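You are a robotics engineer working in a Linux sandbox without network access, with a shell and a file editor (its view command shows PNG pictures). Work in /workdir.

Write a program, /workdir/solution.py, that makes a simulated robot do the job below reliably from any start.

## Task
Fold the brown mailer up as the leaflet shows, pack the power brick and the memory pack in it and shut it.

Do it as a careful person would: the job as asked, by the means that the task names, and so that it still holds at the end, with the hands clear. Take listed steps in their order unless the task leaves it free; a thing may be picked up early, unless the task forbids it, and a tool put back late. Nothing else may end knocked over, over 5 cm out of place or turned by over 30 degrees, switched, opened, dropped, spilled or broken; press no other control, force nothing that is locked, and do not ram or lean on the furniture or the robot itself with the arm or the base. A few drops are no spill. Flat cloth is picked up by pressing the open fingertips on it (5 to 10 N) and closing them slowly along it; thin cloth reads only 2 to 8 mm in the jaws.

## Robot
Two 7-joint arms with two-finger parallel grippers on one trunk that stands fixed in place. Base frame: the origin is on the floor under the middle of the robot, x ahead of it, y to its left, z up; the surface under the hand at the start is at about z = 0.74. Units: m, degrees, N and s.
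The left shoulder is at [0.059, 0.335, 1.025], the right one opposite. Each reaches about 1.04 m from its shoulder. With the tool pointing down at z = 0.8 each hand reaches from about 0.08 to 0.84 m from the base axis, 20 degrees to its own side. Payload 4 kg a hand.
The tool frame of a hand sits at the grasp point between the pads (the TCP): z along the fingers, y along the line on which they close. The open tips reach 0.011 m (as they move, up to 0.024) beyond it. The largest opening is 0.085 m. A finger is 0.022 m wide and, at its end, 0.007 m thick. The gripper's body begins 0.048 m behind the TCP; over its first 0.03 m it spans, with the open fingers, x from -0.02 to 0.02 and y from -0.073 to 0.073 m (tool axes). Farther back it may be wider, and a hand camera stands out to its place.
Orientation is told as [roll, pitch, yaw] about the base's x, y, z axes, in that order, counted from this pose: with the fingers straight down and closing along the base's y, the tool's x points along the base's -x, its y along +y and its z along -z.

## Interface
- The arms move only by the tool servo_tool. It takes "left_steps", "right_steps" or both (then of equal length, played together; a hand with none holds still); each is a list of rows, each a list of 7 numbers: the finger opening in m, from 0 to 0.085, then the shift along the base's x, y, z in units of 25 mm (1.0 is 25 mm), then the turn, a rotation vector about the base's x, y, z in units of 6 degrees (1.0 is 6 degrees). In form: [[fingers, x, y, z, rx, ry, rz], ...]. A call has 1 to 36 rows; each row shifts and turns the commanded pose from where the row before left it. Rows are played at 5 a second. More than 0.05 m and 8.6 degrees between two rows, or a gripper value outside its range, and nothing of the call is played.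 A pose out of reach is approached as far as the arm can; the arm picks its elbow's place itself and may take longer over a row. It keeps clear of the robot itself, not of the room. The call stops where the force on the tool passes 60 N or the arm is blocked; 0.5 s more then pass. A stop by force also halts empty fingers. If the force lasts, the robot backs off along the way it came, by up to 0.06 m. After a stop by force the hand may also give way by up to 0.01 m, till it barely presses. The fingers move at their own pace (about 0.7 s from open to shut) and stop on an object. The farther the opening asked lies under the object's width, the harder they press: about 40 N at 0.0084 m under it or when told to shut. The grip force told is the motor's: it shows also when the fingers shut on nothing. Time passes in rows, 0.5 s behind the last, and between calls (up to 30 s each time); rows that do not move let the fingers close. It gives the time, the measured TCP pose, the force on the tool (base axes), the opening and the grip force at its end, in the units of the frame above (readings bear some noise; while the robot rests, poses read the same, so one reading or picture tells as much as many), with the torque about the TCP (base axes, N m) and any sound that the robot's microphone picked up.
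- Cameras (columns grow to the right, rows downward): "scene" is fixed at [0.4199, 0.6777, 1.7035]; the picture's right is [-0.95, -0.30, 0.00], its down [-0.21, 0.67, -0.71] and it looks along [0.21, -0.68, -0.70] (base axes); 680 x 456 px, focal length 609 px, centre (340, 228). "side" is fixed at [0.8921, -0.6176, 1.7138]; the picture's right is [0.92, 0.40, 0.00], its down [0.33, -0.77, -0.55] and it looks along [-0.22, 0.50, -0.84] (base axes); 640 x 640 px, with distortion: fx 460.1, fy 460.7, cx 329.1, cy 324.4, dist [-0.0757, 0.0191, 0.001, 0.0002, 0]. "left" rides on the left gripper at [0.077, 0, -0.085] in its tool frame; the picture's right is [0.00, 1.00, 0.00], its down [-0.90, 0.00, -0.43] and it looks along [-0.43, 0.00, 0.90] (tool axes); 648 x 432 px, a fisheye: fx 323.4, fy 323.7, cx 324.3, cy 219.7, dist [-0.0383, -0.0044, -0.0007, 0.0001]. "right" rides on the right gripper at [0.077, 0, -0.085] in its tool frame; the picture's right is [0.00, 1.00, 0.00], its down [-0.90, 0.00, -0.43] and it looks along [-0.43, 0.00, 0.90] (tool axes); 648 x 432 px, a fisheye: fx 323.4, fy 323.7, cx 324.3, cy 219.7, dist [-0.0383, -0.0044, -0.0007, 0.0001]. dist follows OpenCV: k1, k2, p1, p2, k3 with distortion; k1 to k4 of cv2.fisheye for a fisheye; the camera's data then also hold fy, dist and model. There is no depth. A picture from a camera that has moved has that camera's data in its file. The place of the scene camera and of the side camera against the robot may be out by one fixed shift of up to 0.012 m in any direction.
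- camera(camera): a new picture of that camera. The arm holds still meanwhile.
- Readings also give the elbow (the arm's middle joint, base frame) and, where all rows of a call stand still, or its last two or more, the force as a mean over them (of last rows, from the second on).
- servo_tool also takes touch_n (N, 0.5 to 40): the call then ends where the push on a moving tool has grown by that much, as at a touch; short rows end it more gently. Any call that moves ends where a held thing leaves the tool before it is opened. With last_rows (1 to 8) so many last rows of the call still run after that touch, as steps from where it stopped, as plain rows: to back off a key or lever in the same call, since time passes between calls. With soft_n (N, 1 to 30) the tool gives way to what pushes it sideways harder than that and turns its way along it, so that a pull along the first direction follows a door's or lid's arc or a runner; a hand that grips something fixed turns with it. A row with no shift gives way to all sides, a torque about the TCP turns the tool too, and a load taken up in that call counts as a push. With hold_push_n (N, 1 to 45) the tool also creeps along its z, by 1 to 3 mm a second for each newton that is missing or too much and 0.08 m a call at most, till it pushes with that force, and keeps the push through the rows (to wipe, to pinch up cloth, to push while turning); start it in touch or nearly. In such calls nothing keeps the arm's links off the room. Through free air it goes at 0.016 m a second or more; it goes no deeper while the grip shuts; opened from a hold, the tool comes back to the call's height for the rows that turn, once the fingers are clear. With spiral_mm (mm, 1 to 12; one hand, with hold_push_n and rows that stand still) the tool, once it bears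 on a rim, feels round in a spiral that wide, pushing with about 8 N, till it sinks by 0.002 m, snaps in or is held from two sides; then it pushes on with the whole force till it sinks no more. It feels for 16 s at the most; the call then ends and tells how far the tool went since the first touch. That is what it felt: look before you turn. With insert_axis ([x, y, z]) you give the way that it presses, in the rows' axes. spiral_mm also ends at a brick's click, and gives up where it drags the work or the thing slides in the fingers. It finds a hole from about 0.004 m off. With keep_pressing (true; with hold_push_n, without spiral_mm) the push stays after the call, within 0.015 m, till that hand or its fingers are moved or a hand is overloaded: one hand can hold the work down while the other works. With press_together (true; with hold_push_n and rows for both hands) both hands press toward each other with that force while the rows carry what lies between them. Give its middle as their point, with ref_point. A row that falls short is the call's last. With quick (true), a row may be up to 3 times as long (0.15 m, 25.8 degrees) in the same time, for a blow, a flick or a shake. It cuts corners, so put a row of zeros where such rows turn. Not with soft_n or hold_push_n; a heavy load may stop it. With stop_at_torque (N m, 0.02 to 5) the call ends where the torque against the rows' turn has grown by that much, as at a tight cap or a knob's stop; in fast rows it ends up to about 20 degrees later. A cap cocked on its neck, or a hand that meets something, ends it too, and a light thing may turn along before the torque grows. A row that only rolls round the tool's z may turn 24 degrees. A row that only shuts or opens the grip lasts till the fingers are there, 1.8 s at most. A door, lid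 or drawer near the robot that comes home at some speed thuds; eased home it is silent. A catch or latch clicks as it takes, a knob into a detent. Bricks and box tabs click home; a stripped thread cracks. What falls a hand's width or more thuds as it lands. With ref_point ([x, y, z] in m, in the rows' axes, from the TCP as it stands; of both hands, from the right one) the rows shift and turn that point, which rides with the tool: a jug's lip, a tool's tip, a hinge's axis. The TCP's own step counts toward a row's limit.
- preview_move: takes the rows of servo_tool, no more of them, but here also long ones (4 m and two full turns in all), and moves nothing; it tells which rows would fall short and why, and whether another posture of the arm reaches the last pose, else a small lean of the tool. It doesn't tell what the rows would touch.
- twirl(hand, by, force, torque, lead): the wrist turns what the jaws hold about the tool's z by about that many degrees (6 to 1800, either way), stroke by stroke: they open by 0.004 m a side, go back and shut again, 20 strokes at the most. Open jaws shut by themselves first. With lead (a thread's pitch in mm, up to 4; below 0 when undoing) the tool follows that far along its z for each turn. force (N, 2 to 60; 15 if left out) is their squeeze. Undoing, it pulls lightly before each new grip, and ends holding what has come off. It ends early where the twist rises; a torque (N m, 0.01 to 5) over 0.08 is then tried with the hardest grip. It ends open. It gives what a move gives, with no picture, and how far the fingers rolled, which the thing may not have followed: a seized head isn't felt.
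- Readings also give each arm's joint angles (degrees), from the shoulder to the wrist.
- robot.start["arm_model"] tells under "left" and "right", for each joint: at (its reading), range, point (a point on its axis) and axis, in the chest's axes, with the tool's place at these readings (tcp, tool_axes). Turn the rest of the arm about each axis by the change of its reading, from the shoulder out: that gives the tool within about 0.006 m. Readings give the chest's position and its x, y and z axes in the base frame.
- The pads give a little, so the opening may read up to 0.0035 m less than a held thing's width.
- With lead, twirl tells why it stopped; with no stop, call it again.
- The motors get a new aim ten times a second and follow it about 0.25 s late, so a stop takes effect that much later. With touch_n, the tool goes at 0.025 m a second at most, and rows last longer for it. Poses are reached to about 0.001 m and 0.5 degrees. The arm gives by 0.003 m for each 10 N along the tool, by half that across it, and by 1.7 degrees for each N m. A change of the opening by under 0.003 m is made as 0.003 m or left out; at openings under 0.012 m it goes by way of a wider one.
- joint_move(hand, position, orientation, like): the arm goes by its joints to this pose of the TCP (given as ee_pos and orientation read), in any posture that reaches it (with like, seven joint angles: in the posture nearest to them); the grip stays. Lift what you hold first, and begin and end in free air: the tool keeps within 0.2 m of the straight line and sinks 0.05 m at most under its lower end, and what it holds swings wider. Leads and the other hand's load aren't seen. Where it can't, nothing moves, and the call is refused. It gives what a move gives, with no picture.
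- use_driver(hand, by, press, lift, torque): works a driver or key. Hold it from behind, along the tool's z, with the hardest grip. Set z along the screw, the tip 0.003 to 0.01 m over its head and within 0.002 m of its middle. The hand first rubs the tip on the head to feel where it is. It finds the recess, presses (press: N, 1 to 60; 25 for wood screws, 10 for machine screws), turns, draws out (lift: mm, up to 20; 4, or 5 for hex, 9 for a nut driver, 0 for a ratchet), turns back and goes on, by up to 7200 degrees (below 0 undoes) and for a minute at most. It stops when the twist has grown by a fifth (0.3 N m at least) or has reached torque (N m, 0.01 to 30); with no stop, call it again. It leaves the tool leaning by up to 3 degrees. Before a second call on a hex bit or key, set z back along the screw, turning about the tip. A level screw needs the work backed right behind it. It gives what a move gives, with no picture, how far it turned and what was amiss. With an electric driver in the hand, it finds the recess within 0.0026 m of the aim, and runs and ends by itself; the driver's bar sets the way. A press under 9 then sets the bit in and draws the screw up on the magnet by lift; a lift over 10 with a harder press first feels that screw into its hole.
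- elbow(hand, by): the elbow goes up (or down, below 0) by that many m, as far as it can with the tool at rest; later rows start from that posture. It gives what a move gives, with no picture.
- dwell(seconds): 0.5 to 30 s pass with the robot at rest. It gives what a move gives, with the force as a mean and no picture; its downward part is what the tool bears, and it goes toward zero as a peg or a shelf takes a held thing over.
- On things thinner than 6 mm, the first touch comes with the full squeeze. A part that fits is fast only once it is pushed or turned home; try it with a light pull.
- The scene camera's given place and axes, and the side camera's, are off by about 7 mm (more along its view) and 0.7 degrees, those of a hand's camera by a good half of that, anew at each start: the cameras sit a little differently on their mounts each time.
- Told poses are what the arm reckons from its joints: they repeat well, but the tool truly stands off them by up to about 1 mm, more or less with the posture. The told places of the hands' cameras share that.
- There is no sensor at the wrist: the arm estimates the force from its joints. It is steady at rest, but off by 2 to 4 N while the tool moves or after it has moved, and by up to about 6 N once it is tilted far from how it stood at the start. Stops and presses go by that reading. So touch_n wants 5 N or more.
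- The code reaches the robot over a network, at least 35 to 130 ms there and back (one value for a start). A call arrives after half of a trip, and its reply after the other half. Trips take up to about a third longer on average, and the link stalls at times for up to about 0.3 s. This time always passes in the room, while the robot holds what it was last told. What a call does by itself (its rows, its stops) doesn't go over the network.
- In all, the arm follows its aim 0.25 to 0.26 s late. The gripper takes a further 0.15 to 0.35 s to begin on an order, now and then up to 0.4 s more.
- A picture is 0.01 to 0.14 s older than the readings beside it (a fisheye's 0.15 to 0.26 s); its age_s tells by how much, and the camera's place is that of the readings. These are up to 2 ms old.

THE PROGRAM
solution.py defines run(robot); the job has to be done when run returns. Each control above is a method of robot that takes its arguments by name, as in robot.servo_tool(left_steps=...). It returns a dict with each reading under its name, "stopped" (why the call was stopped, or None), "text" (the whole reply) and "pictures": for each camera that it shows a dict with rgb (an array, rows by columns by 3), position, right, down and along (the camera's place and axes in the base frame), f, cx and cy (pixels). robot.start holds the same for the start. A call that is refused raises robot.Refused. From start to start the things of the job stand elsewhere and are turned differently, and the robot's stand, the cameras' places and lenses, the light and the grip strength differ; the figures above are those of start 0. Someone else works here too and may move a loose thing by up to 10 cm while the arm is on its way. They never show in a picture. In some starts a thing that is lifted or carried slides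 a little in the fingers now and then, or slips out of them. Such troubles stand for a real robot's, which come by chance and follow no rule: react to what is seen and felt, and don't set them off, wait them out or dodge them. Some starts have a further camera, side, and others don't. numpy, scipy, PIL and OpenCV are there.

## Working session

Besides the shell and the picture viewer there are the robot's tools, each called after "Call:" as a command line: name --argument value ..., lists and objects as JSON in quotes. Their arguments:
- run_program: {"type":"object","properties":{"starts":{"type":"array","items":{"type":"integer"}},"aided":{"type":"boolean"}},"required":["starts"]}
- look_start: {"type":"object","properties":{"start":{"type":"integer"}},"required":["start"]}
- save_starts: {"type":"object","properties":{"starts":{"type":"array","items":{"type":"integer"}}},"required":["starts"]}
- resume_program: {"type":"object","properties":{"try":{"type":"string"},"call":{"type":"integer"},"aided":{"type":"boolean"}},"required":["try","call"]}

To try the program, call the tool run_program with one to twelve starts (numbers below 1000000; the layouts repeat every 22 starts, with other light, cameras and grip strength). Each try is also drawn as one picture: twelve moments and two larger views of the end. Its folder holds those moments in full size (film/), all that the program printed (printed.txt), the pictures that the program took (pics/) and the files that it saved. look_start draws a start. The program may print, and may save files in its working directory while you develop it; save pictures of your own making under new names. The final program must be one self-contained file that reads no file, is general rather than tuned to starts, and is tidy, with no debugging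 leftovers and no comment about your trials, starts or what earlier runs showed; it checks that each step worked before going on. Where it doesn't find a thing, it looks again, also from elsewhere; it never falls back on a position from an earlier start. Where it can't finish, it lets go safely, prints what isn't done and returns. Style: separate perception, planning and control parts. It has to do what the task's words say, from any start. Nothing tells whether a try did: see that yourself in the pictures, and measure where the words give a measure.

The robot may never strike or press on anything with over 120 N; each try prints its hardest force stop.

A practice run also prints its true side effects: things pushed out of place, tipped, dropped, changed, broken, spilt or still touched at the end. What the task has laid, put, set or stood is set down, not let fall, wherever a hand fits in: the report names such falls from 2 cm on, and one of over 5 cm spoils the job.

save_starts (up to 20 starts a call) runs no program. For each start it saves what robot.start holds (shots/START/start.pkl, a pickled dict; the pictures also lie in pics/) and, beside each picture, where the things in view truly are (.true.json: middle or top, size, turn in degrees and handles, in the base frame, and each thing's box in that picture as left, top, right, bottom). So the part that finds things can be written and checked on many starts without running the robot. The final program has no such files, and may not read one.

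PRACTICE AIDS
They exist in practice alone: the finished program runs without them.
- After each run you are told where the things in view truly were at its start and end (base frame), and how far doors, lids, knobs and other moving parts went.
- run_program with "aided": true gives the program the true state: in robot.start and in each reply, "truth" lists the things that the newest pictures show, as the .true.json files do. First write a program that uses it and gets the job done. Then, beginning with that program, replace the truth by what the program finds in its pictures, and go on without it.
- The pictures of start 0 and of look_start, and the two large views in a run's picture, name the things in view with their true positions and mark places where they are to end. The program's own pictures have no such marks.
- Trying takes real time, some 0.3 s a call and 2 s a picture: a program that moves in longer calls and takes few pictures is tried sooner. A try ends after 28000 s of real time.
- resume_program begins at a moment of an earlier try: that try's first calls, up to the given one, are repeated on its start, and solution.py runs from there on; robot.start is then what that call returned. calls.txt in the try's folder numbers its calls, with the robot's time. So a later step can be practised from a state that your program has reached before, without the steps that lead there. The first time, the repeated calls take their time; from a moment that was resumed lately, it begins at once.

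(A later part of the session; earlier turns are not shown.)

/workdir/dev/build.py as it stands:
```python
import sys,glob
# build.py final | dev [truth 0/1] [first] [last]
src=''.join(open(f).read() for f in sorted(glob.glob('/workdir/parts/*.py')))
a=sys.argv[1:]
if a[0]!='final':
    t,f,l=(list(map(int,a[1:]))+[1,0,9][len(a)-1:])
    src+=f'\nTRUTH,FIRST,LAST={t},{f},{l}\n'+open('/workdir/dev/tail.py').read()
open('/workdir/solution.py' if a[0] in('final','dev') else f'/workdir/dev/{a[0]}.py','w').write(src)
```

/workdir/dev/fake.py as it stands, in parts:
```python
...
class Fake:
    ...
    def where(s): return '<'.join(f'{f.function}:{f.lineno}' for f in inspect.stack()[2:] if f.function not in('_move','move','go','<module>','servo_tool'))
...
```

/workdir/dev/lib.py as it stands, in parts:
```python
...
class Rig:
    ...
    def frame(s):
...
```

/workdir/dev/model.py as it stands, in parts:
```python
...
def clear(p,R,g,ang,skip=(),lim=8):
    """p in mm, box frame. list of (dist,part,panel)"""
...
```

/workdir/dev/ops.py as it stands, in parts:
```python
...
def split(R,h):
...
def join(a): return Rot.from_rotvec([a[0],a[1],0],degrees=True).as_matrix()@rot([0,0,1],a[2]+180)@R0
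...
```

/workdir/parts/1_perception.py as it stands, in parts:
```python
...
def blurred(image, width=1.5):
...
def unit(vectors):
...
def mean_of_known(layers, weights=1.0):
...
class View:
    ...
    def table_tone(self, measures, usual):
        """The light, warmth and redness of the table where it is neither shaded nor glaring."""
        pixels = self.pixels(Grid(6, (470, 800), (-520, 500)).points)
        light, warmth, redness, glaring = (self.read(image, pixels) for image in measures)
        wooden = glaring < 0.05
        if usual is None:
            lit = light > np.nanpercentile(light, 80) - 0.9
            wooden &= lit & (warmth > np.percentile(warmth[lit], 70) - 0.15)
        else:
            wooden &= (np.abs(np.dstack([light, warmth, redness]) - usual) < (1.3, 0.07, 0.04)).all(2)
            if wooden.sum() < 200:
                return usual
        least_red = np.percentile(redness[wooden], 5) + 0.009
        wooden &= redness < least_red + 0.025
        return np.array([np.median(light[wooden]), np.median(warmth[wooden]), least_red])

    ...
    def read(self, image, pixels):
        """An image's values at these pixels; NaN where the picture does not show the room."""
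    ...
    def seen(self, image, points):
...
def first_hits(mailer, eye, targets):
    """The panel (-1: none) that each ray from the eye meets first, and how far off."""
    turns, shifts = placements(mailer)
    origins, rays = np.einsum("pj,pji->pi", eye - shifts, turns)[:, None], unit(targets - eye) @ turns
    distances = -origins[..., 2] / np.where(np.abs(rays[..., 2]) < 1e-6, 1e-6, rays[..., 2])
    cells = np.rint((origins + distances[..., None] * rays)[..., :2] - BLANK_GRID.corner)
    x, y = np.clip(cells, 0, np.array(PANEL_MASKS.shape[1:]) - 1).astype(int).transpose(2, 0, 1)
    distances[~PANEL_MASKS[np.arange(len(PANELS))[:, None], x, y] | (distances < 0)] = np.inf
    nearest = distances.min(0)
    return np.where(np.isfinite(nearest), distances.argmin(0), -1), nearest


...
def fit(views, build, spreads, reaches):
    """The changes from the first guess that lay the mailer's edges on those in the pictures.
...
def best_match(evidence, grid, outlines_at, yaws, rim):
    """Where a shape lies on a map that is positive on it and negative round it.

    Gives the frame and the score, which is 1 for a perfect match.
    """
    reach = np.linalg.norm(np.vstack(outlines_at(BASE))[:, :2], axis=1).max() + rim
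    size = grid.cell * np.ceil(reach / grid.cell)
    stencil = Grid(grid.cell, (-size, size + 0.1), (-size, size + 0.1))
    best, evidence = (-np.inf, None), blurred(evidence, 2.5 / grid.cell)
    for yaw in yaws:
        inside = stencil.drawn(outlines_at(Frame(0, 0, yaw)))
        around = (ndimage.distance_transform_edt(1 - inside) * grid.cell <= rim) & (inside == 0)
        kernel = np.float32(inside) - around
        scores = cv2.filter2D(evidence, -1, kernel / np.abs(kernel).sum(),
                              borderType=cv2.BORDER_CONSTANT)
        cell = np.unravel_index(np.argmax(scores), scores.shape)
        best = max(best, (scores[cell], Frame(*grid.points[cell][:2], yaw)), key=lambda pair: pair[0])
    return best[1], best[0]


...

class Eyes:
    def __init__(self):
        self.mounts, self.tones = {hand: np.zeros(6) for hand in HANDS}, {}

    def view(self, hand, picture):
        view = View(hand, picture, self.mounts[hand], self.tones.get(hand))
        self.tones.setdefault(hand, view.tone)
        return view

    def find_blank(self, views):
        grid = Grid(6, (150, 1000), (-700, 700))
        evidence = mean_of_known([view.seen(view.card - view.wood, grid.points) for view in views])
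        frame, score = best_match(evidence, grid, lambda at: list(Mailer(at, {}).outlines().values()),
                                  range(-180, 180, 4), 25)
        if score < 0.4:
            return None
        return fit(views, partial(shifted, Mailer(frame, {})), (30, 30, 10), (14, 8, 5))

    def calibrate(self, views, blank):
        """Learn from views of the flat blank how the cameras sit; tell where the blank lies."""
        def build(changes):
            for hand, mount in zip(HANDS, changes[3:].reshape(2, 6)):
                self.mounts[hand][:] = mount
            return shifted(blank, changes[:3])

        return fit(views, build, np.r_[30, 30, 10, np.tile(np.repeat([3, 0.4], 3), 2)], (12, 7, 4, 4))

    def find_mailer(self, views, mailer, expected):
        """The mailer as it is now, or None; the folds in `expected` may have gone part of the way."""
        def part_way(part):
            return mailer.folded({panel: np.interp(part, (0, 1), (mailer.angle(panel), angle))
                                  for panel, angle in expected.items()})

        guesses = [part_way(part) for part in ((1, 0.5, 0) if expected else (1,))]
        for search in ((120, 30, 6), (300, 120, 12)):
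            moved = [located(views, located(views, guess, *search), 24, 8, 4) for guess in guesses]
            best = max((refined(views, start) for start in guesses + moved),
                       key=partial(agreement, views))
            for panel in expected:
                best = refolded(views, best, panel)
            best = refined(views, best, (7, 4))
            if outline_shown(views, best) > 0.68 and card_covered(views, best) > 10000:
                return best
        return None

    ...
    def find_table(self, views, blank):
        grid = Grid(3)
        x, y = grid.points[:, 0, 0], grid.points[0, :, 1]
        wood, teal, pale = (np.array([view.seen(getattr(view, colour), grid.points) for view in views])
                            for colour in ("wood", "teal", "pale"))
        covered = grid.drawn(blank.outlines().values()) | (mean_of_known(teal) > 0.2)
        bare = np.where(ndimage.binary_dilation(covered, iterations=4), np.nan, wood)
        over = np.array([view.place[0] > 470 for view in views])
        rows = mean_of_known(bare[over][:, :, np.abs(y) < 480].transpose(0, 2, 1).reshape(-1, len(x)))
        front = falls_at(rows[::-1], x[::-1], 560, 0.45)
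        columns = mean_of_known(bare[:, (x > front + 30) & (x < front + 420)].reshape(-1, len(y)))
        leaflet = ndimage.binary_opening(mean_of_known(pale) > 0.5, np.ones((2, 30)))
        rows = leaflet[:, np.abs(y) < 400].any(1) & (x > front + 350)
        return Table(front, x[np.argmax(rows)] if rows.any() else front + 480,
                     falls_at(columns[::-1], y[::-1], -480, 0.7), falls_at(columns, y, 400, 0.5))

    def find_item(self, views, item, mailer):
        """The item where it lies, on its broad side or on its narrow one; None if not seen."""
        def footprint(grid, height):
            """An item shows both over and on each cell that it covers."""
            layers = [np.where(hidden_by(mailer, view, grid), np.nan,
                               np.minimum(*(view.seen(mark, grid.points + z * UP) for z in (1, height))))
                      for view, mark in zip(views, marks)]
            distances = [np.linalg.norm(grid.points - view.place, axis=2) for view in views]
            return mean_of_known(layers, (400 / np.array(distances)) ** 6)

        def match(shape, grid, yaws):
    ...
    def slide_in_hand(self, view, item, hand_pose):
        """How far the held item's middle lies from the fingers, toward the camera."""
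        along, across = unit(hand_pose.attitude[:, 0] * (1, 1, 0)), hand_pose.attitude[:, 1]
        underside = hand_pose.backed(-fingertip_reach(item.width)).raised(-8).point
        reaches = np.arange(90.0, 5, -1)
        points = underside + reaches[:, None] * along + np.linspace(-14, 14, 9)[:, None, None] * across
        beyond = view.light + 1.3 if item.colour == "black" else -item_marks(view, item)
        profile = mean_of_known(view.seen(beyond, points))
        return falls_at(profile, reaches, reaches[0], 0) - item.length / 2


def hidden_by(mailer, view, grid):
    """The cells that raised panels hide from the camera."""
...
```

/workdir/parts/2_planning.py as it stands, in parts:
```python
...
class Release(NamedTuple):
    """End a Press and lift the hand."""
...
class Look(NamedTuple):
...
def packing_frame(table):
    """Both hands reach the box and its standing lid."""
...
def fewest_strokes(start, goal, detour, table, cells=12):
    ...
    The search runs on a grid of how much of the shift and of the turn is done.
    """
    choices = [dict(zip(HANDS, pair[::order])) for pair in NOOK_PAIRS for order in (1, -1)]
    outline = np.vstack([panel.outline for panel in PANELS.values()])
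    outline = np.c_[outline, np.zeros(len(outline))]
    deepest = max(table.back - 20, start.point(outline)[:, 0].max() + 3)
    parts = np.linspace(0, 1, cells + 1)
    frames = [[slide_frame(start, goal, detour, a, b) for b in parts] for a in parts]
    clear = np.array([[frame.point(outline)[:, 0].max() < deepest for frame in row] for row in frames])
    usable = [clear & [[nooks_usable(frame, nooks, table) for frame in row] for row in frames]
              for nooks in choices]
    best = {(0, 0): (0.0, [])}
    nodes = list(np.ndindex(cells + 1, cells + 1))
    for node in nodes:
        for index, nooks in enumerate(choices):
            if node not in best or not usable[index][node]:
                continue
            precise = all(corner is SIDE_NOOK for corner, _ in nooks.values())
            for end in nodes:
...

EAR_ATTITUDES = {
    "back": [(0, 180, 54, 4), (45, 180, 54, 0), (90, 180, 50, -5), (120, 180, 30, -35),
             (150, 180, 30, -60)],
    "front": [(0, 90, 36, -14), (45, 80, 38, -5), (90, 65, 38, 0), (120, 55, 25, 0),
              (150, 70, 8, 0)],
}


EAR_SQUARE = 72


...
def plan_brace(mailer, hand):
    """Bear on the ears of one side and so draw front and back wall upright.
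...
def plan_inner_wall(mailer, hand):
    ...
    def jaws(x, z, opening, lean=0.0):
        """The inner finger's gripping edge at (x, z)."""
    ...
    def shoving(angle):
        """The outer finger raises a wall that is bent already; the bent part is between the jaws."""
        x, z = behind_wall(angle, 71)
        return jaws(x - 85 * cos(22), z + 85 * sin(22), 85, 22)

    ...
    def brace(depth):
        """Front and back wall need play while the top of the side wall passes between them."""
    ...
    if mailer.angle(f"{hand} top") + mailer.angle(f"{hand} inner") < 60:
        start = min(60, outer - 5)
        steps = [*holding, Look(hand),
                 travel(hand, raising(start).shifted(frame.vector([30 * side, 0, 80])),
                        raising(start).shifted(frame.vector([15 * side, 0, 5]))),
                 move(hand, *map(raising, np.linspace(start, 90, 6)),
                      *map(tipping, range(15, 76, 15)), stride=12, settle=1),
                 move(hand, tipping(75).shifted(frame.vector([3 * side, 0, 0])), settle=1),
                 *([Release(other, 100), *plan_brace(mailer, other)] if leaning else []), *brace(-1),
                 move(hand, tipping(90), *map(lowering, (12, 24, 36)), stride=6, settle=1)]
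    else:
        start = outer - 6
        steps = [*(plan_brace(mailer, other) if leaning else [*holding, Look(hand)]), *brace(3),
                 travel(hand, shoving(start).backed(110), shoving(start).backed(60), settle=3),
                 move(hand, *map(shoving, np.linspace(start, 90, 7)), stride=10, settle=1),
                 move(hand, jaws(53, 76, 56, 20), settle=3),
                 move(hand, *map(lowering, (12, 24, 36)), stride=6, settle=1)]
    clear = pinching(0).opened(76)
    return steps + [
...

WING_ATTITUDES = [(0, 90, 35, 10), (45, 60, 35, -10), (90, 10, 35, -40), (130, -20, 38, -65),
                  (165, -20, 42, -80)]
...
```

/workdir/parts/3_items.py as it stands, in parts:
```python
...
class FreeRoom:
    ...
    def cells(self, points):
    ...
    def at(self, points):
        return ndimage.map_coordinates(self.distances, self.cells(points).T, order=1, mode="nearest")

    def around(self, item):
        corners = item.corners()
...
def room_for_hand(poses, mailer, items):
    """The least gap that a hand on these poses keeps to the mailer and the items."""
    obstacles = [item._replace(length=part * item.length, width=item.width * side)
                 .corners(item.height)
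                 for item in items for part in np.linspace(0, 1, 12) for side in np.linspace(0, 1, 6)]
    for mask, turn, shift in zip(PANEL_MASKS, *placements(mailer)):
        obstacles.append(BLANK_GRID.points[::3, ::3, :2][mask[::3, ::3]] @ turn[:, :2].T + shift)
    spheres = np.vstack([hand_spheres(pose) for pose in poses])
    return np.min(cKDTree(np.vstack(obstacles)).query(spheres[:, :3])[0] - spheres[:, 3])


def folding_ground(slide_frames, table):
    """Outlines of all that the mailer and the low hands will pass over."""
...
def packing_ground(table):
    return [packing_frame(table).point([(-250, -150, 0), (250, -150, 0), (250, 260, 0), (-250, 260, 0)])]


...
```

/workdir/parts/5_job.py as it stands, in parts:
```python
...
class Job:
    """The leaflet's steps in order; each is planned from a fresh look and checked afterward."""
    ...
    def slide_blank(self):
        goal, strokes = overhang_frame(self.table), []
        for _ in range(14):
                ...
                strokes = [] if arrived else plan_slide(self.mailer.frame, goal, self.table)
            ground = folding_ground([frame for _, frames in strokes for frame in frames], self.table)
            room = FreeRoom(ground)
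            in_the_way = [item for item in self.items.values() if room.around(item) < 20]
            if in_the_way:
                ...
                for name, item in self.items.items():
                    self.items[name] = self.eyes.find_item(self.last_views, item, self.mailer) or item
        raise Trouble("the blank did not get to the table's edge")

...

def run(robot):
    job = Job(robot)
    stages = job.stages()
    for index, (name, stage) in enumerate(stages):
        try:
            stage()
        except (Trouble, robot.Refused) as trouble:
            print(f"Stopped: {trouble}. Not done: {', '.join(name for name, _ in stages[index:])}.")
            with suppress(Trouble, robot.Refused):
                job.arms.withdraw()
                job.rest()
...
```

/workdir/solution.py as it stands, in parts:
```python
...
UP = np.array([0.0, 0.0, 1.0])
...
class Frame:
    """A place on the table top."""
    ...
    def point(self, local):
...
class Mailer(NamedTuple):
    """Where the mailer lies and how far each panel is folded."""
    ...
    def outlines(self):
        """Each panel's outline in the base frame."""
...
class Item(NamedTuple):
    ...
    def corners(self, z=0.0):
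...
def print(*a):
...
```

```bash
cd /workdir && python - <<'E'
def sub(p, pairs):
    s=open(p).read()
    for a,b in pairs:
        assert s.count(a)==1,(p,a,s.count(a))
        s=s.replace(a,b)
    open(p,'w').write(s)
sub('parts/1_perception.py',[
("""            wooden &= (np.abs(np.dstack([light, warmth, redness]) - usual) < (1.3, 0.07, 0.04)).all(2)
""","""            departure = np.abs(np.dstack([light, warmth, redness]) - usual)
            wooden &= (departure < (1.3, 0.07, 0.04)).all(2)
"""),
("""    origins, rays = np.einsum("pj,pji->pi", eye - shifts, turns)[:, None], unit(targets - eye) @ turns
""","""    origins = np.einsum("pj,pji->pi", eye - shifts, turns)[:, None]
    rays = unit(targets - eye) @ turns
"""),
("""    best, evidence = (-np.inf, None), blurred(evidence, 2.5 / grid.cell)
""","""    matches, evidence = [], blurred(evidence, 2.5 / grid.cell)
"""),
("""        best = max(best, (scores[cell], Frame(*grid.points[cell][:2], yaw)), key=lambda pair: pair[0])
    return best[1], best[0]
""","""        matches.append((Frame(*grid.points[cell][:2], yaw), scores[cell]))
    return max(matches, key=lambda match: match[1])
"""),
("""        frame, score = best_match(evidence, grid, lambda at: list(Mailer(at, {}).outlines().values()),
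                                  range(-180, 180, 4), 25)
""","""        frame, score = best_match(evidence, grid,
                                  lambda at: list(Mailer(at, {}).outlines().values()),
                                  range(-180, 180, 4), 25)
"""),
("""        return fit(views, build, np.r_[30, 30, 10, np.tile(np.repeat([3, 0.4], 3), 2)], (12, 7, 4, 4))
""","""        spreads = np.r_[30, 30, 10, np.tile(np.repeat([3, 0.4], 3), 2)]
        return fit(views, build, spreads, (12, 7, 4, 4))
"""),
('''"""The mailer as it is now, or None; the folds in `expected` may have gone part of the way."""''','''"""The mailer as it is now, or None; the folds in `expected` may be done only in part."""'''),
("""        wood, teal, pale = (np.array([view.seen(getattr(view, colour), grid.points) for view in views])
                            for colour in ("wood", "teal", "pale"))
""","""        wood, teal, pale = np.array([[view.seen(getattr(view, colour), grid.points)
                                      for view in views] for colour in ("wood", "teal", "pale")])
"""),
("""        rows = mean_of_known(bare[over][:, :, np.abs(y) < 480].transpose(0, 2, 1).reshape(-1, len(x)))
""","""        middle = bare[over][:, :, np.abs(y) < 480]
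        rows = mean_of_known(middle.transpose(0, 2, 1).reshape(-1, len(x)))
"""),
("""            layers = [np.where(hidden_by(mailer, view, grid), np.nan,
                               np.minimum(*(view.seen(mark, grid.points + z * UP) for z in (1, height))))
                      for view, mark in zip(views, marks)]
""","""            layers = []
            for view, mark in zip(views, marks):
                foot, top = (view.seen(mark, grid.points + z * UP) for z in (1, height))
                hidden = hidden_by(mailer, view, grid)
                layers.append(np.where(hidden, np.nan, np.minimum(foot, top)))
"""),
("""        reaches = np.arange(90.0, 5, -1)
        points = underside + reaches[:, None] * along + np.linspace(-14, 14, 9)[:, None, None] * across
""","""        reaches, sideways = np.arange(90.0, 5, -1), np.linspace(-14, 14, 9)
        points = underside + reaches[:, None] * along + sideways[:, None, None] * across
"""),
("""class Eyes:
    def __init__""",'''class Eyes:
    """Finds the mailer, the table and the items in the hand cameras' pictures."""

    def __init__'''),
])
sub('parts/2_planning.py',[
("""    clear = np.array([[frame.point(outline)[:, 0].max() < deepest for frame in row] for row in frames])
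""","""    clear = np.array([[frame.point(outline)[:, 0].max() < deepest for frame in row]
                      for row in frames])
"""),
('''"""The outer finger raises a wall that is bent already; the bent part is between the jaws."""''','''"""The outer finger raises a wall that is bent already, the bend between the jaws."""'''),
("""                 *([Release(other, 100), *plan_brace(mailer, other)] if leaning else []), *brace(-1),
""","""                 *([Release(other, 100), *plan_brace(mailer, other)] if leaning else []),
                 *brace(-1),
"""),
("""             (150, 180, 30, -60)],
    "front": [(0, 90, 36, -14), (45, 80, 38, -5), (90, 65, 38, 0), (120, 55, 25, 0),
              (150, 70, 8, 0)],
}


EAR_SQUARE = 72
""","""             (150, 180, 30, -60)],
    "front": [(0, 90, 36, -14), (45, 80, 38, -5), (90, 65, 38, 0), (120, 55, 25, 0),
              (150, 70, 8, 0)],
}
EAR_SQUARE = 72
"""),
("EAR_ATTITUDES = {","# For each angle of the fold: the hand's heading, its lean, and which way it leans.\nEAR_ATTITUDES = {"),
("WING_ATTITUDES = [","# For each angle of the fold: the hand's heading, its lean, and which way it leans.\nWING_ATTITUDES = ["),
])
sub('parts/3_items.py',[
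("""        return ndimage.map_coordinates(self.distances, self.cells(points).T, order=1, mode="nearest")
""","""        return ndimage.map_coordinates(self.distances, self.cells(points).T, order=1,
                                       mode="nearest")
"""),
("""    obstacles = [item._replace(length=part * item.length, width=item.width * side)
                 .corners(item.height)
                 for item in items for part in np.linspace(0, 1, 12) for side in np.linspace(0, 1, 6)]
""","""    obstacles = [item._replace(length=length, width=width).corners(item.height)
                 for item in items for length in np.linspace(0, item.length, 12)
                 for width in np.linspace(0, item.width, 6)]
"""),
("""    return [packing_frame(table).point([(-250, -150, 0), (250, -150, 0), (250, 260, 0), (-250, 260, 0)])]
""","""    corners = [(-250, -150, 0), (250, -150, 0), (250, 260, 0), (-250, 260, 0)]
    return [packing_frame(table).point(corners)]
"""),
])
sub('parts/5_job.py',[
("""            ground = folding_ground([frame for _, frames in strokes for frame in frames], self.table)
""","""            passed = [frame for _, frames in strokes for frame in frames]
            ground = folding_ground(passed, self.table)
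"""),
("""                    self.items[name] = self.eyes.find_item(self.last_views, item, self.mailer) or item
""","""                    seen = self.eyes.find_item(self.last_views, item, self.mailer)
                    self.items[name] = seen or item
"""),
])
E
awk 'length>100 {print FILENAME":"FNR": "length": "$0}' parts/*.py
python dev/build.py final && python - <<'E'
import ast,collections,re
src=open('/workdir/solution.py').read(); t=ast.parse(src)
names=collections.Counter(re.findall(r'[A-Za-z_]\w*',src))
defs=set()
for n in ast.walk(t):
    if isinstance(n,(ast.FunctionDef,ast.ClassDef)): defs.add(n.name)
    if isinstance(n,ast.Name) and isinstance(n.ctx,ast.Store): defs.add(n.id)
    if isinstance(n,ast.arg): defs.add(n.arg)
    if isinstance(n,ast.Attribute) and isinstance(n.ctx,ast.Store): defs.add(n.attr)
print([d for d in defs if names[d]<2])
# unused locals / args per function
for f in ast.walk(t):
    if isinstance(f,ast.FunctionDef):
        st={n.id for n in ast.walk(f) if isinstance(n,ast.Name) and isinstance(n.ctx,ast.Store)}|{a.arg for a in f.args.args}
        ld={n.id for n in ast.walk(f) if isinstance(n,ast.Name) and isinstance(n.ctx,ast.Load)}
        u=st-ld-{'_','self'}
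        if u: print(f.name,u)
print(len(src.split('\n')))
E
cat dev/dry.py | head -60
```

```text
[]
2194
"""Dry run of the whole job on a kinematic stand-in."""
import sys; sys.path.insert(0,'/workdir/dev')
from data import *
import sol, model as MM, pickle, time
from builtins import print
from fake import Fake
import fake
SAM={n:MM.samples(p.outline,8) for n,p in PANELS.items()}
def cloud(m):
    T,S=placements(m); return np.vstack([SAM[n]@T[i].T+S[i] for i,n in enumerate(PANELS)]),np.concatenate([[n]*len(SAM[n]) for n in PANELS])
def hh(a,b):
    o=[]
    for k,B in MM.boxes(a.opening).items():
        G=np.stack(np.meshgrid(*[np.linspace(x,y,max(2,int((y-x)/12)+1)) for x,y in B]),-1).reshape(-1,3); o.append((k,G))
    names=np.concatenate([[k]*len(G) for k,G in o]); P=(np.vstack([G for k,G in o])@a.attitude.T+a.point-b.point)@b.attitude; best=(1e9,'')
    for k,B in MM.boxes(b.opening).items():
        d=MM.sdf(B,P); best=min(best,(d.min(),names[d.argmin()]+'/'+k))
    return round(best[0]),best[1]
def dry(k,verbose=False):
    tr={}
    for c in ('scene','side','left','right'):
        for t in json.load(open(f'/workdir/shots/{k}/pics/000_{c}.true.json'))['things']: tr[t['name']]=t
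    fr=lambda n:Frame(*np.array(tr[n]['centre'][:2])*1000,tr[n]['yaw'])
    W=S_(); W.m=Mailer(fr('brown mailer'),{}); W.items={i.name:i.at(fr(i.name)) for i in ITEMS}; W.tag='survey'; notes={}; seq=[]
    robot=Fake(k,verbose=False); job=Job(robot); A=job.arms
    class E:
        view=lambda s,h,p:None
        find_blank=lambda s,*a:W.m
        calibrate=find_blank
        find_table=lambda s,*a:Table(*TABLES[str(k)])
        def find_mailer(s,v,m,e): W.m=m.folded(e); return W.m
        unmoved=lambda s,*a:True
        slide_in_hand=lambda s,*a:0
        def find_item(s,v,i,m): return W.items[i.name]
    job.eyes=E(); robot.elbow=lambda **k:(seq.append('ELBOW'),setattr(A,'wall',A.wall-20),robot.dwell(seconds=1))[2]; A.check_grips=lambda:None; A.press=lambda h,p:A.move(move(h,p))
    W.free=True; mv=A.move; W.cloud=None
    def note(key,val,text):
        if key not in notes or val<notes[key][0]: notes[key]=(val,text)
    def checked(step,*a):
        rows,_=rows_of(step,A.aims,{h:A.heading(h) for h in HANDS}); n=len(next(iter(rows.values())))
        P,names=cloud(W.m)
        for i in range(0,n):
            ps={h:rows[h][i] if h in rows else A.aims[h] for h in HANDS}
            if np.linalg.norm(ps['left'].point-ps['right'].point)<330 and i%2==0:
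                d,txt=hh(ps['left'],ps['right'])
                if d<33: note((W.tag,'hands'),d,txt+f" row{i}/{n} "+' '.join(str(np.round(W.m.frame.local(ps[h].point)).astype(int)) for h in HANDS))
            for h in rows:
                p=ps[h]; B=MM.boxes(p.opening)
                if step.travel and W.free:
                    Q=(P-p.point)@p.attitude; near=np.linalg.norm(Q-[0,0,-100],axis=1)<230
                    for b in B if near.any() else ():
                        d=MM.sdf(B[b],Q[near])
                        if d.min()<12 and not(b.startswith(('pad','dist')) and i>n-4): note((W.tag,h,'card'),round(d.min()),f'{b} {names[near][d.argmin()]} row{i}/{n}')
                for it in W.items.values():
                    if it.name in W.tag or in_box(it,job.mailer) if job.mailer else True: continue
                    Q=(np.vstack([np.linspace(it.corners(z),np.roll(it.corners(z),1,0),6).reshape(-1,3) for z in (0,it.height)])-p.point)@p.attitude
                    if np.linalg.norm(Q,axis=1).min()<300:
                        d=min(MM.sdf(b,Q).min() for b in B.values())
                        if d<15: note((W.tag,h,it.name),round(d),'')
        n0=len(robot.issues); mv(step,*a)
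```

```bash
cd /workdir && python - <<'E'
p='parts/5_job.py'; s=open(p).read()
a="""def run(robot):
    job = Job(robot)
    stages = job.stages()
    for index, (name, stage) in enumerate(stages):
        try:
            stage()
        except (Trouble, robot.Refused) as trouble:
            print(f"Stopped: {trouble}. Not done: {', '.join(name for name, _ in stages[index:])}.")
"""
b='''def run(robot):
    """Do the stages in order; whatever stops one, the hands let go and move clear."""
    job = Job(robot)
    stages = job.stages()
    for index, (_, stage) in enumerate(stages):
        try:
            stage()
        except Exception as trouble:
            print(f"Stopped: {trouble}. Not done: {', '.join(name for name, _ in stages[index:])}.")
'''
assert a in s
open(p,'w').write(s.replace(a,b))
E
python dev/build.py sol 0 && cd dev && timeout 500 python dry.py 3 2>&1 | tail -20; cd .. && python dev/build.py final && python -c "import solution" && tail -20 solution.py; rm -rf __pycache__
```

```text
Trying again: the left hand did not land on the card
3 846s Jl | Jr | parking brick<90>→724,398 | stroke | front_wall(34) | Jr | carry | Jr | back_wall | Jl | carry | ears right | ears left | outer_wall right | outer_wall left | Jl | Jr | inner_wall right | inner_wall left | Jl | packing memory<6> | nudge | packing brick<6> | wing right | wing left | flap | lid | Jr
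     ('plan_front_wall ', 'hands') 27 knuck-1/link1 row0/9 [-34  32  29] [ 28 -49  44]
     ('plan_ears right', 'hands') 30 bbox/cam row20/21 [-62  -5  29] [72 27 49]
     ('plan_ears left', 'right', 'card') 8 link1 right front ear row20/21
     ('plan_ears left', 'hands') 31 cam/bbox row20/21 [-72  27  49] [62 -5 29]
     ('after plan_inner_wall right', 'left', 'card') 10 pad1 left wing row0/21
     ('plan_inner_wall left', 'right', 'card') 6 knuck-1 flap row16/20
     ('after plan_inner_wall left', 'right', 'card') 6 knuck-1 flap row0/22

    def shut(self):
        self.fold(plan_flap, self.bring_to_packing, {"flap": 62}, {"flap": 45})
        self.fold(plan_lid, self.bring_to_packing, {"lid": 90, "flap": 90}, {"lid": 86, "flap": 72})


def run(robot):
    """Do the stages in order; whatever stops one, the hands let go and move clear."""
    job = Job(robot)
    stages = job.stages()
    for index, (_, stage) in enumerate(stages):
        try:
            stage()
        except Exception as trouble:
            print(f"Stopped: {trouble}. Not done: {', '.join(name for name, _ in stages[index:])}.")
            with suppress(Trouble, robot.Refused):
                job.arms.withdraw()
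                job.rest()
            return
    print("The mailer is folded, packed and shut.")
```

Call:
run_program --starts '[100,101,102,103,104,105,106,107,108,109,110,111]'

```text
start 100: the program ran to its end; ended at 1085 s after 437 calls; force stops 0; side effects: none; picture: runs/079_start100/film.png
truly, at the start (base frame, m): brown mailer middle [0.523, 0.04, 0.741], turned -88.0 degrees; power brick middle [0.686, 0.352, 0.752], turned -131.0 degrees; brown mailer inside top [0.527, 0.04, 0.743], turned -88.0 degrees; memory pack middle [0.709, -0.197, 0.749], turned -4.0 degrees; brown mailer left inner wall middle [0.517, 0.251, 0.741], turned to 0.0 degrees (shut 90.0, open 0.0); brown mailer right front ear middle [0.433, -0.091, 0.741], turned to -0.0 degrees (shut 90.0, open 0.0); brown mailer left wall top middle [0.518, 0.215, 0.741], turned to 0.0 degrees (shut 90.0, open 0.0); brown mailer right outer wall middle [0.528, -0.098, 0.741], turned to 0.0 degrees (shut 90.0, open 0.0); brown mailer right wall top middle [0.529, -0.135, 0.741], turned to 0.0 degrees (shut 90.0, open 0.0); brown mailer right inner wall middle [0.53, -0.172, 0.741], turned to 0.0 degrees (shut 90.0, open 0.0); brown mailer left outer wall middle [0.519, 0.177, 0.741], turned to 0.0 degrees (shut 90.0, open 0.0); brown mailer front wall middle [0.428, 0.037, 0.741], turned to 0.0 degrees (shut 90.0, open 0.0); brown mailer left back ear middle [0.614, 0.17, 0.741], turned to 0.0 degrees (shut 90.0, open 0.0); brown mailer left front ear middle [0.425, 0.164, 0.741], turned to -0.0 degrees (shut 90.0, open 0.0); brown mailer right back ear middle [0.621, -0.085, 0.741], turned to 0.0 degrees (shut 90.0, open 0.0); brown mailer back wall middle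 [0.619, 0.043, 0.741], turned to -0.0 degrees (shut 90.0, open 0.0)
truly, at the end (base frame, m): brown mailer middle [0.554, 0.035, 0.741], turned -91.0 degrees; power brick middle [0.559, 0.051, 0.755], turned -1.0 degrees; brown mailer inside top [0.558, 0.035, 0.743], turned -91.0 degrees; memory pack middle [0.564, -0.019, 0.752], turned -177.0 degrees; brown mailer right wall top middle [0.552, -0.065, 0.809], turned to 93.1 degrees (shut 90.0, open 0.0); brown mailer left wall top middle [0.557, 0.135, 0.809], turned to 92.8 degrees (shut 90.0, open 0.0); brown mailer right front ear middle [0.518, -0.064, 0.775], turned to 89.5 degrees (shut 90.0, open 0.0); brown mailer left front ear middle [0.523, 0.136, 0.775], turned to 89.5 degrees (shut 90.0, open 0.0); brown mailer right outer wall middle [0.552, -0.068, 0.776], turned to 89.6 degrees (shut 90.0, open 0.0); brown mailer right lid wing middle [0.553, -0.057, 0.782], turned to 90.0 degrees (shut 90.0, open 0.0); brown mailer left outer wall middle [0.557, 0.139, 0.776], turned to 89.6 degrees (shut 90.0, open 0.0); brown mailer left lid wing middle [0.557, 0.126, 0.782], turned to 91.8 degrees (shut 90.0, open 0.0); brown mailer right inner wall middle [0.552, -0.061, 0.776], turned to 86.3 degrees (shut 90.0, open 0.0); brown mailer left inner wall middle [0.557, 0.132, 0.776], turned to 86.6 degrees (shut 90.0, open 0.0); brown mailer right back ear middle [0.585, -0.066, 0.774], turned to 89.6 degrees (shut 90.0, open 0.0); brown mailer left back ear middle [0.59, 0.135, 0.774], turned to 89.6 degrees (shut 90.0, open 0.0)
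truly, parts that move: brown mailer left inner wall turns from 90 (shut) to 0 (open) degrees: 0 at the start, 0 to 108.5 on the way, 86.6 at the end; brown mailer right front ear turns from 90 (shut) to 0 (open) degrees: -0 at the start, -2.3 to 146.8 on the way, 89.5 at the end; brown mailer left wall top turns from 90 (shut) to 0 (open) degrees: 0 at the start, 0 to 98.3 on the way, 92.8 at the end; brown mailer right outer wall turns from 90 (shut) to 0 (open) degrees: 0 at the start, 0 to 93 on the way, 89.6 at the end; brown mailer right wall top turns from 90 (shut) to 0 (open) degrees: 0 at the start, 0 to 98.4 on the way, 93.1 at the end; brown mailer right inner wall turns from 90 (shut) to 0 (open) degrees: 0 at the start, 0 to 109.1 on the way, 86.3 at the end; brown mailer left outer wall turns from 90 (shut) to 0 (open) degrees: 0 at the start, -0.1 to 90.4 on the way, 89.6 at the end; brown mailer front wall turns from 90 (shut) to 0 (open) degrees: 0 at the start, 0 to 135.5 on the way, 89.2 at the end
The mailer is folded, packed and shut.

start 101: the program ran to its end; ended at 1052 s after 415 calls; force stops 0; side effects: none; picture: runs/079_start101/film.png
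truly, at the start (base frame, m): brown mailer middle [0.566, 0.066, 0.741], turned -131.0 degrees; power brick middle [0.646, 0.382, 0.752], turned -108.0 degrees; brown mailer inside top [0.569, 0.064, 0.743], turned -131.0 degrees; memory pack middle [0.813, -0.275, 0.749], turned -63.0 degrees
truly, at the end (base frame, m): brown mailer middle [0.551, 0.037, 0.741], turned -90.0 degrees; power brick middle [0.559, 0.054, 0.755], turned 0.0 degrees; memory pack middle [0.562, -0.015, 0.752], turned 5.0 degrees; brown mailer right wall top middle [0.551, -0.063, 0.81], turned to 90.1 degrees (shut 90.0, open 0.0); brown mailer left wall top middle [0.551, 0.138, 0.809], turned to 92.8 degrees (shut 90.0, open 0.0); brown mailer right front ear middle [0.517, -0.063, 0.775], turned to 89.5 degrees (shut 90.0, open 0.0); brown mailer right outer wall middle [0.551, -0.066, 0.776], turned to 89.6 degrees (shut 90.0, open 0.0); brown mailer right lid wing middle [0.552, -0.054, 0.782], turned to 91.3 degrees (shut 90.0, open 0.0); brown mailer left front ear middle [0.517, 0.137, 0.775], turned to 89.5 degrees (shut 90.0, open 0.0); brown mailer right inner wall middle [0.551, -0.059, 0.776], turned to 89.3 degrees (shut 90.0, open 0.0); brown mailer left outer wall middle [0.551, 0.141, 0.776], turned to 89.6 degrees (shut 90.0, open 0.0); brown mailer left lid wing middle [0.552, 0.129, 0.782], turned to 91.8 degrees (shut 90.0, open 0.0); brown mailer left inner wall middle [0.551, 0.134, 0.776], turned to 86.6 degrees (shut 90.0, open 0.0); brown mailer right back ear middle [0.585, -0.063, 0.774], turned to 89.6 degrees (shut 90.0, open 0.0); brown mailer left back ear middle [0.584, 0.138, 0.774], turned to 89.6 degrees (shut 90.0, open 0.0); brown mailer lid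 middle [0.551, 0.037, 0.807], turned to 91.1 degrees (shut 90.0, open 0.0)
truly, parts that move: brown mailer left front ear turns from 90 (shut) to 0 (open) degrees: -0 at the start, -1.4 to 148.2 on the way, 89.5 at the end; brown mailer front wall turns from 90 (shut) to 0 (open) degrees: 0 at the start, 0 to 135 on the way, 89.2 at the end; brown mailer right inner wall turns from 90 (shut) to 0 (open) degrees: 0 at the start, 0 to 110.2 on the way, 89.3 at the end; brown mailer right back ear turns from 90 (shut) to 0 (open) degrees: 0 at the start, -1.1 to 146.1 on the way, 89.6 at the end; brown mailer right wall top turns from 90 (shut) to 0 (open) degrees: 0 at the start, 0 to 98.9 on the way, 90.1 at the end; brown mailer right lid wing turns from 90 (shut) to 0 (open) degrees: 0 at the start, 0 to 157.2 on the way, 91.3 at the end; brown mailer right outer wall turns from 90 (shut) to 0 (open) degrees: 0 at the start, 0 to 93.3 on the way, 89.6 at the end; brown mailer left outer wall turns from 90 (shut) to 0 (open) degrees: 0 at the start, -0.1 to 90.4 on the way, 89.6 at the end
The mailer is folded, packed and shut.

start 102: the program ran to its end; ended at 1066 s after 409 calls; force stops 0; side effects: none; picture: runs/079_start102/film.png
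truly, at the start (base frame, m): brown mailer middle [0.557, 0.087, 0.741], turned -69.0 degrees; power brick middle [0.634, 0.39, 0.752], turned -59.0 degrees; brown mailer inside top [0.561, 0.088, 0.743], turned -69.0 degrees; memory pack middle [0.699, -0.349, 0.749], turned 80.0 degrees; brown mailer left wall top middle [0.493, 0.249, 0.741], turned to 0.0 degrees (shut 90.0, open 0.0); brown mailer left outer wall middle [0.507, 0.215, 0.741], turned to 0.0 degrees (shut 90.0, open 0.0); brown mailer left inner wall middle [0.479, 0.284, 0.741], turned to 0.0 degrees (shut 90.0, open 0.0); brown mailer right front ear middle [0.516, -0.067, 0.741], turned to -0.0 degrees (shut 90.0, open 0.0); brown mailer left front ear middle [0.423, 0.171, 0.741], turned to -0.0 degrees (shut 90.0, open 0.0); brown mailer left back ear middle [0.598, 0.24, 0.741], turned to 0.0 degrees (shut 90.0, open 0.0); brown mailer front wall middle [0.468, 0.052, 0.741], turned to 0.0 degrees (shut 90.0, open 0.0); brown mailer right outer wall middle [0.607, -0.041, 0.741], turned to 0.0 degrees (shut 90.0, open 0.0); brown mailer right wall top middle [0.621, -0.076, 0.741], turned to 0.0 degrees (shut 90.0, open 0.0); brown mailer right inner wall middle [0.634, -0.11, 0.741], turned to 0.0 degrees (shut 90.0, open 0.0); brown mailer back wall middle [0.646, 0.122, 0.741], turned to -0.0 degrees (shut 90.0, open 0.0); brown mailer left lid wing middle [0.691, 0.265, 0.741], turned to 0.0 degrees (shut 90.0, open 0.0)
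truly, at the end (base frame, m): brown mailer middle [0.551, 0.061, 0.741], turned -89.0 degrees; power brick middle [0.557, 0.076, 0.755], turned 2.0 degrees; brown mailer inside top [0.555, 0.061, 0.743], turned -89.0 degrees; memory pack middle [0.563, 0.006, 0.752], turned -174.0 degrees; brown mailer left wall top middle [0.55, 0.161, 0.809], turned to 92.6 degrees (shut 90.0, open 0.0); brown mailer right wall top middle [0.552, -0.039, 0.809], turned to 92.5 degrees (shut 90.0, open 0.0); brown mailer right front ear middle [0.518, -0.04, 0.775], turned to 89.5 degrees (shut 90.0, open 0.0); brown mailer left front ear middle [0.515, 0.16, 0.775], turned to 89.5 degrees (shut 90.0, open 0.0); brown mailer left outer wall middle [0.55, 0.164, 0.776], turned to 89.6 degrees (shut 90.0, open 0.0); brown mailer right outer wall middle [0.552, -0.043, 0.776], turned to 89.6 degrees (shut 90.0, open 0.0); brown mailer right lid wing middle [0.553, -0.031, 0.782], turned to 91.2 degrees (shut 90.0, open 0.0); brown mailer left lid wing middle [0.551, 0.152, 0.782], turned to 92.2 degrees (shut 90.0, open 0.0); brown mailer left inner wall middle [0.55, 0.157, 0.776], turned to 86.8 degrees (shut 90.0, open 0.0); brown mailer right inner wall middle [0.552, -0.036, 0.776], turned to 86.9 degrees (shut 90.0, open 0.0); brown mailer left back ear middle [0.583, 0.161, 0.774], turned to 89.6 degrees (shut 90.0, open 0.0); brown mailer right back ear middle [0.586, -0.039, 0.774], turned to 89.6 degrees (shut 90.0, open 0.0)
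truly, parts that move: brown mailer left wall top turns from 90 (shut) to 0 (open) degrees: 0 at the start, 0 to 99.5 on the way, 92.6 at the end; brown mailer left outer wall turns from 90 (shut) to 0 (open) degrees: 0 at the start, -0.1 to 90.3 on the way, 89.6 at the end; brown mailer left inner wall turns from 90 (shut) to 0 (open) degrees: 0 at the start, 0 to 109.3 on the way, 86.8 at the end; brown mailer right front ear turns from 90 (shut) to 0 (open) degrees: -0 at the start, -2.1 to 146.1 on the way, 89.5 at the end; brown mailer left front ear turns from 90 (shut) to 0 (open) degrees: -0 at the start, -2.1 to 151.7 on the way, 89.5 at the end; brown mailer left back ear turns from 90 (shut) to 0 (open) degrees: 0 at the start, -3.5 to 153.5 on the way, 89.6 at the end; brown mailer front wall turns from 90 (shut) to 0 (open) degrees: 0 at the start, 0 to 135.4 on the way, 89.3 at the end; brown mailer right outer wall turns from 90 (shut) to 0 (open) degrees: 0 at the start, 0 to 93.2 on the way, 89.6 at the end
The mailer is folded, packed and shut.

start 103: the program ran to its end; ended at 1171 s after 458 calls; force stops 0; side effects: none; picture: runs/079_start103/film.png
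truly, at the start (base frame, m): brown mailer middle [0.519, 0.09, 0.741], turned -60.0 degrees; power brick middle [0.772, 0.35, 0.752], turned -64.0 degrees; brown mailer inside top [0.522, 0.092, 0.743], turned -60.0 degrees; memory pack middle [0.74, -0.161, 0.749], turned 113.0 degrees; brown mailer left back ear middle [0.537, 0.248, 0.741], turned to 0.0 degrees (shut 90.0, open 0.0); brown mailer left inner wall middle [0.413, 0.274, 0.741], turned to 0.0 degrees (shut 90.0, open 0.0); brown mailer right front ear middle [0.501, -0.067, 0.741], turned to -0.0 degrees (shut 90.0, open 0.0); brown mailer left lid wing middle [0.625, 0.287, 0.741], turned to 0.0 degrees (shut 90.0, open 0.0); brown mailer left wall top middle [0.432, 0.242, 0.741], turned to 0.0 degrees (shut 90.0, open 0.0); brown mailer right wall top middle [0.606, -0.061, 0.741], turned to 0.0 degrees (shut 90.0, open 0.0); brown mailer right inner wall middle [0.624, -0.093, 0.741], turned to 0.0 degrees (shut 90.0, open 0.0); brown mailer right outer wall middle [0.587, -0.029, 0.741], turned to 0.0 degrees (shut 90.0, open 0.0); brown mailer left outer wall middle [0.45, 0.21, 0.741], turned to 0.0 degrees (shut 90.0, open 0.0); brown mailer front wall middle [0.436, 0.043, 0.741], turned to 0.0 degrees (shut 90.0, open 0.0); brown mailer right back ear middle [0.664, 0.027, 0.741], turned to 0.0 degrees (shut 90.0, open 0.0); brown mailer back wall middle [0.602, 0.138, 0.741], turned to -0.0 degrees (shut 90.0, open 0.0)
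truly, at the end (base frame, m): brown mailer middle [0.549, 0.051, 0.741], turned -90.0 degrees; power brick middle [0.556, 0.067, 0.755], turned 1.0 degrees; brown mailer inside top [0.553, 0.051, 0.743], turned -90.0 degrees; memory pack middle [0.56, -0.006, 0.752], turned -176.0 degrees; brown mailer right wall top middle [0.549, -0.049, 0.809], turned to 90.8 degrees (shut 90.0, open 0.0); brown mailer left wall top middle [0.549, 0.152, 0.809], turned to 92.7 degrees (shut 90.0, open 0.0); brown mailer right front ear middle [0.515, -0.049, 0.775], turned to 89.5 degrees (shut 90.0, open 0.0); brown mailer left front ear middle [0.515, 0.152, 0.775], turned to 89.5 degrees (shut 90.0, open 0.0); brown mailer right outer wall middle [0.549, -0.052, 0.776], turned to 89.6 degrees (shut 90.0, open 0.0); brown mailer right lid wing middle [0.55, -0.04, 0.782], turned to 91.3 degrees (shut 90.0, open 0.0); brown mailer left outer wall middle [0.549, 0.155, 0.776], turned to 89.6 degrees (shut 90.0, open 0.0); brown mailer left lid wing middle [0.55, 0.142, 0.782], turned to 93.1 degrees (shut 90.0, open 0.0); brown mailer right inner wall middle [0.549, -0.045, 0.776], turned to 88.6 degrees (shut 90.0, open 0.0); brown mailer left inner wall middle [0.549, 0.148, 0.776], turned to 86.7 degrees (shut 90.0, open 0.0); brown mailer right back ear middle [0.582, -0.049, 0.774], turned to 89.6 degrees (shut 90.0, open 0.0); brown mailer left back ear middle [0.583, 0.151, 0.774], turned to 89.6 degrees (shut 90.0, open 0.0)
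truly, parts that move: brown mailer left back ear turns from 90 (shut) to 0 (open) degrees: 0 at the start, -3.5 to 154 on the way, 89.6 at the end; brown mailer left inner wall turns from 90 (shut) to 0 (open) degrees: 0 at the start, 0 to 107.9 on the way, 86.7 at the end; brown mailer right front ear turns from 90 (shut) to 0 (open) degrees: -0 at the start, -2 to 146.1 on the way, 89.5 at the end; brown mailer left lid wing turns from 90 (shut) to 0 (open) degrees: 0 at the start, -0.6 to 159.6 on the way, 93.1 at the end; brown mailer left wall top turns from 90 (shut) to 0 (open) degrees: 0 at the start, 0 to 99.7 on the way, 92.7 at the end; brown mailer right wall top turns from 90 (shut) to 0 (open) degrees: 0 at the start, 0 to 98.2 on the way, 90.8 at the end; brown mailer right inner wall turns from 90 (shut) to 0 (open) degrees: 0 at the start, 0 to 110 on the way, 88.6 at the end; brown mailer right outer wall turns from 90 (shut) to 0 (open) degrees: 0 at the start, 0 to 93.1 on the way, 89.6 at the end
Trying again: the right hand does not hold what it should
The mailer is folded, packed and shut.

start 104: the program ran to its end; ended at 1018 s after 408 calls; force stops 0; side effects: none; picture: runs/079_start104/film.png
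truly, at the start (base frame, m): brown mailer middle [0.599, 0.003, 0.741], turned -94.0 degrees; power brick middle [0.735, 0.278, 0.752], turned -146.0 degrees; brown mailer inside top [0.603, 0.003, 0.743], turned -94.0 degrees; memory pack middle [0.802, -0.39, 0.749], turned 58.0 degrees
truly, at the end (base frame, m): brown mailer middle [0.56, 0.033, 0.741], turned -89.0 degrees; power brick middle [0.567, 0.05, 0.755], turned -178.0 degrees; brown mailer inside top [0.564, 0.033, 0.743], turned -89.0 degrees; memory pack middle [0.573, -0.019, 0.752], turned 7.0 degrees; brown mailer right wall top middle [0.562, -0.067, 0.809], turned to 92.5 degrees (shut 90.0, open 0.0); brown mailer left wall top middle [0.558, 0.133, 0.809], turned to 92.5 degrees (shut 90.0, open 0.0); brown mailer right front ear middle [0.527, -0.068, 0.775], turned to 89.5 degrees (shut 90.0, open 0.0); brown mailer left front ear middle [0.523, 0.132, 0.775], turned to 89.5 degrees (shut 90.0, open 0.0); brown mailer right outer wall middle [0.562, -0.071, 0.776], turned to 89.6 degrees (shut 90.0, open 0.0); brown mailer right lid wing middle [0.562, -0.059, 0.782], turned to 90.2 degrees (shut 90.0, open 0.0); brown mailer left outer wall middle [0.558, 0.137, 0.776], turned to 89.6 degrees (shut 90.0, open 0.0); brown mailer left lid wing middle [0.559, 0.125, 0.782], turned to 89.7 degrees (shut 90.0, open 0.0); brown mailer right inner wall middle [0.562, -0.063, 0.776], turned to 86.9 degrees (shut 90.0, open 0.0); brown mailer left inner wall middle [0.558, 0.129, 0.776], turned to 86.9 degrees (shut 90.0, open 0.0); brown mailer right back ear middle [0.595, -0.066, 0.774], turned to 89.6 degrees (shut 90.0, open 0.0); brown mailer left back ear middle [0.591, 0.134, 0.774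], turned to 89.6 degrees (shut 90.0, open 0.0)
truly, parts that move: brown mailer right front ear turns from 90 (shut) to 0 (open) degrees: -0 at the start, -0.9 to 150.6 on the way, 89.5 at the end; brown mailer right inner wall turns from 90 (shut) to 0 (open) degrees: 0 at the start, 0 to 109.2 on the way, 86.9 at the end; brown mailer right wall top turns from 90 (shut) to 0 (open) degrees: 0 at the start, 0 to 97.9 on the way, 92.5 at the end; brown mailer left front ear turns from 90 (shut) to 0 (open) degrees: -0 at the start, -0.9 to 149.9 on the way, 89.5 at the end; brown mailer right outer wall turns from 90 (shut) to 0 (open) degrees: 0 at the start, 0 to 93.2 on the way, 89.6 at the end; brown mailer left inner wall turns from 90 (shut) to 0 (open) degrees: 0 at the start, 0 to 109.5 on the way, 86.9 at the end; brown mailer left wall top turns from 90 (shut) to 0 (open) degrees: 0 at the start, 0 to 99.2 on the way, 92.5 at the end; brown mailer left outer wall turns from 90 (shut) to 0 (open) degrees: 0 at the start, -0.1 to 90.4 on the way, 89.6 at the end
The mailer is folded, packed and shut.

start 105: the program ran to its end; ended at 1168 s after 467 calls; force stops 0; side effects: none; picture: runs/079_start105/film.png
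truly, at the start (base frame, m): brown mailer middle [0.517, 0.004, 0.741], turned -100.0 degrees; power brick middle [0.593, 0.294, 0.752], turned -24.0 degrees; brown mailer inside top [0.521, 0.004, 0.743], turned -100.0 degrees; memory pack middle [0.592, -0.272, 0.749], turned -140.0 degrees; brown mailer right wall top middle [0.488, -0.168, 0.741], turned to 0.0 degrees (shut 90.0, open 0.0); brown mailer right inner wall middle [0.481, -0.204, 0.741], turned to 0.0 degrees (shut 90.0, open 0.0); brown mailer right outer wall middle [0.494, -0.131, 0.741], turned to 0.0 degrees (shut 90.0, open 0.0); brown mailer right back ear middle [0.589, -0.137, 0.741], turned to 0.0 degrees (shut 90.0, open 0.0); brown mailer right front ear middle [0.403, -0.105, 0.741], turned to -0.0 degrees (shut 90.0, open 0.0); brown mailer left inner wall middle [0.553, 0.213, 0.741], turned to 0.0 degrees (shut 90.0, open 0.0); brown mailer right lid wing middle [0.685, -0.144, 0.741], turned to 0.0 degrees (shut 90.0, open 0.0); brown mailer left wall top middle [0.547, 0.177, 0.741], turned to 0.0 degrees (shut 90.0, open 0.0); brown mailer left front ear middle [0.446, 0.146, 0.741], turned to -0.0 degrees (shut 90.0, open 0.0); brown mailer left outer wall middle [0.541, 0.14, 0.741], turned to 0.0 degrees (shut 90.0, open 0.0); brown mailer back wall middle [0.612, -0.012, 0.741], turned to -0.0 degrees (shut 90.0, open 0.0); brown mailer front wall middle [0.424, 0.02, 0.741], turned to 0.0 degrees (shut 90.0, open 0.0)
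truly, at the end (base frame, m): brown mailer middle [0.533, 0.029, 0.741], turned -100.0 degrees; power brick middle [0.545, 0.044, 0.755], turned -10.0 degrees; brown mailer inside top [0.537, 0.028, 0.743], turned -100.0 degrees; memory pack middle [0.536, -0.025, 0.752], turned -4.0 degrees; brown mailer right lid wing middle [0.513, -0.061, 0.822], turned to 91.2 degrees (shut 90.0, open 0.0); brown mailer right wall top middle [0.516, -0.07, 0.809], turned to 91.4 degrees (shut 90.0, open 0.0); brown mailer left lid wing middle [0.545, 0.12, 0.822], turned to 90.0 degrees (shut 90.0, open 0.0); brown mailer tuck flap middle [0.466, 0.041, 0.868], turned to 50.4 degrees (shut 90.0, open 0.0); brown mailer left wall top middle [0.551, 0.127, 0.809], turned to 92.2 degrees (shut 90.0, open 0.0); brown mailer right outer wall middle [0.515, -0.073, 0.776], turned to 89.6 degrees (shut 90.0, open 0.0); brown mailer left front ear middle [0.518, 0.133, 0.774], turned to 89.6 degrees (shut 90.0, open 0.0); brown mailer right front ear middle [0.483, -0.064, 0.774], turned to 89.6 degrees (shut 90.0, open 0.0); brown mailer right inner wall middle [0.516, -0.066, 0.776], turned to 88.0 degrees (shut 90.0, open 0.0); brown mailer right back ear middle [0.549, -0.076, 0.774], turned to 89.6 degrees (shut 90.0, open 0.0); brown mailer left outer wall middle [0.551, 0.131, 0.776], turned to 89.6 degrees (shut 90.0, open 0.0); brown mailer left inner wall middle [0.55, 0.124, 0.776], turned to 87.2 degrees (shut 90.0, open 0.0)
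truly, parts that move: brown mailer right wall top turns from 90 (shut) to 0 (open) degrees: 0 at the start, 0 to 99.2 on the way, 91.4 at the end; brown mailer right inner wall turns from 90 (shut) to 0 (open) degrees: 0 at the start, 0 to 108.8 on the way, 88 at the end; brown mailer right outer wall turns from 90 (shut) to 0 (open) degrees: 0 at the start, 0 to 93.4 on the way, 89.6 at the end; brown mailer right back ear turns from 90 (shut) to 0 (open) degrees: 0 at the start, -1.1 to 147.1 on the way, 89.6 at the end; brown mailer right front ear turns from 90 (shut) to 0 (open) degrees: -0 at the start, -0.9 to 150.6 on the way, 89.6 at the end; brown mailer left inner wall turns from 90 (shut) to 0 (open) degrees: 0 at the start, 0 to 109 on the way, 87.2 at the end; brown mailer right lid wing turns from 90 (shut) to 0 (open) degrees: 0 at the start, 0 to 158 on the way, 91.2 at the end; brown mailer left wall top turns from 90 (shut) to 0 (open) degrees: 0 at the start, 0 to 99.6 on the way, 92.2 at the end
Stopped: the lid and the flap did not stay folded. Not done: shutting the lid.

start 106: the program ran to its end; ended at 1049 s after 421 calls; force stops 0; side effects: none; picture: runs/079_start106/film.png
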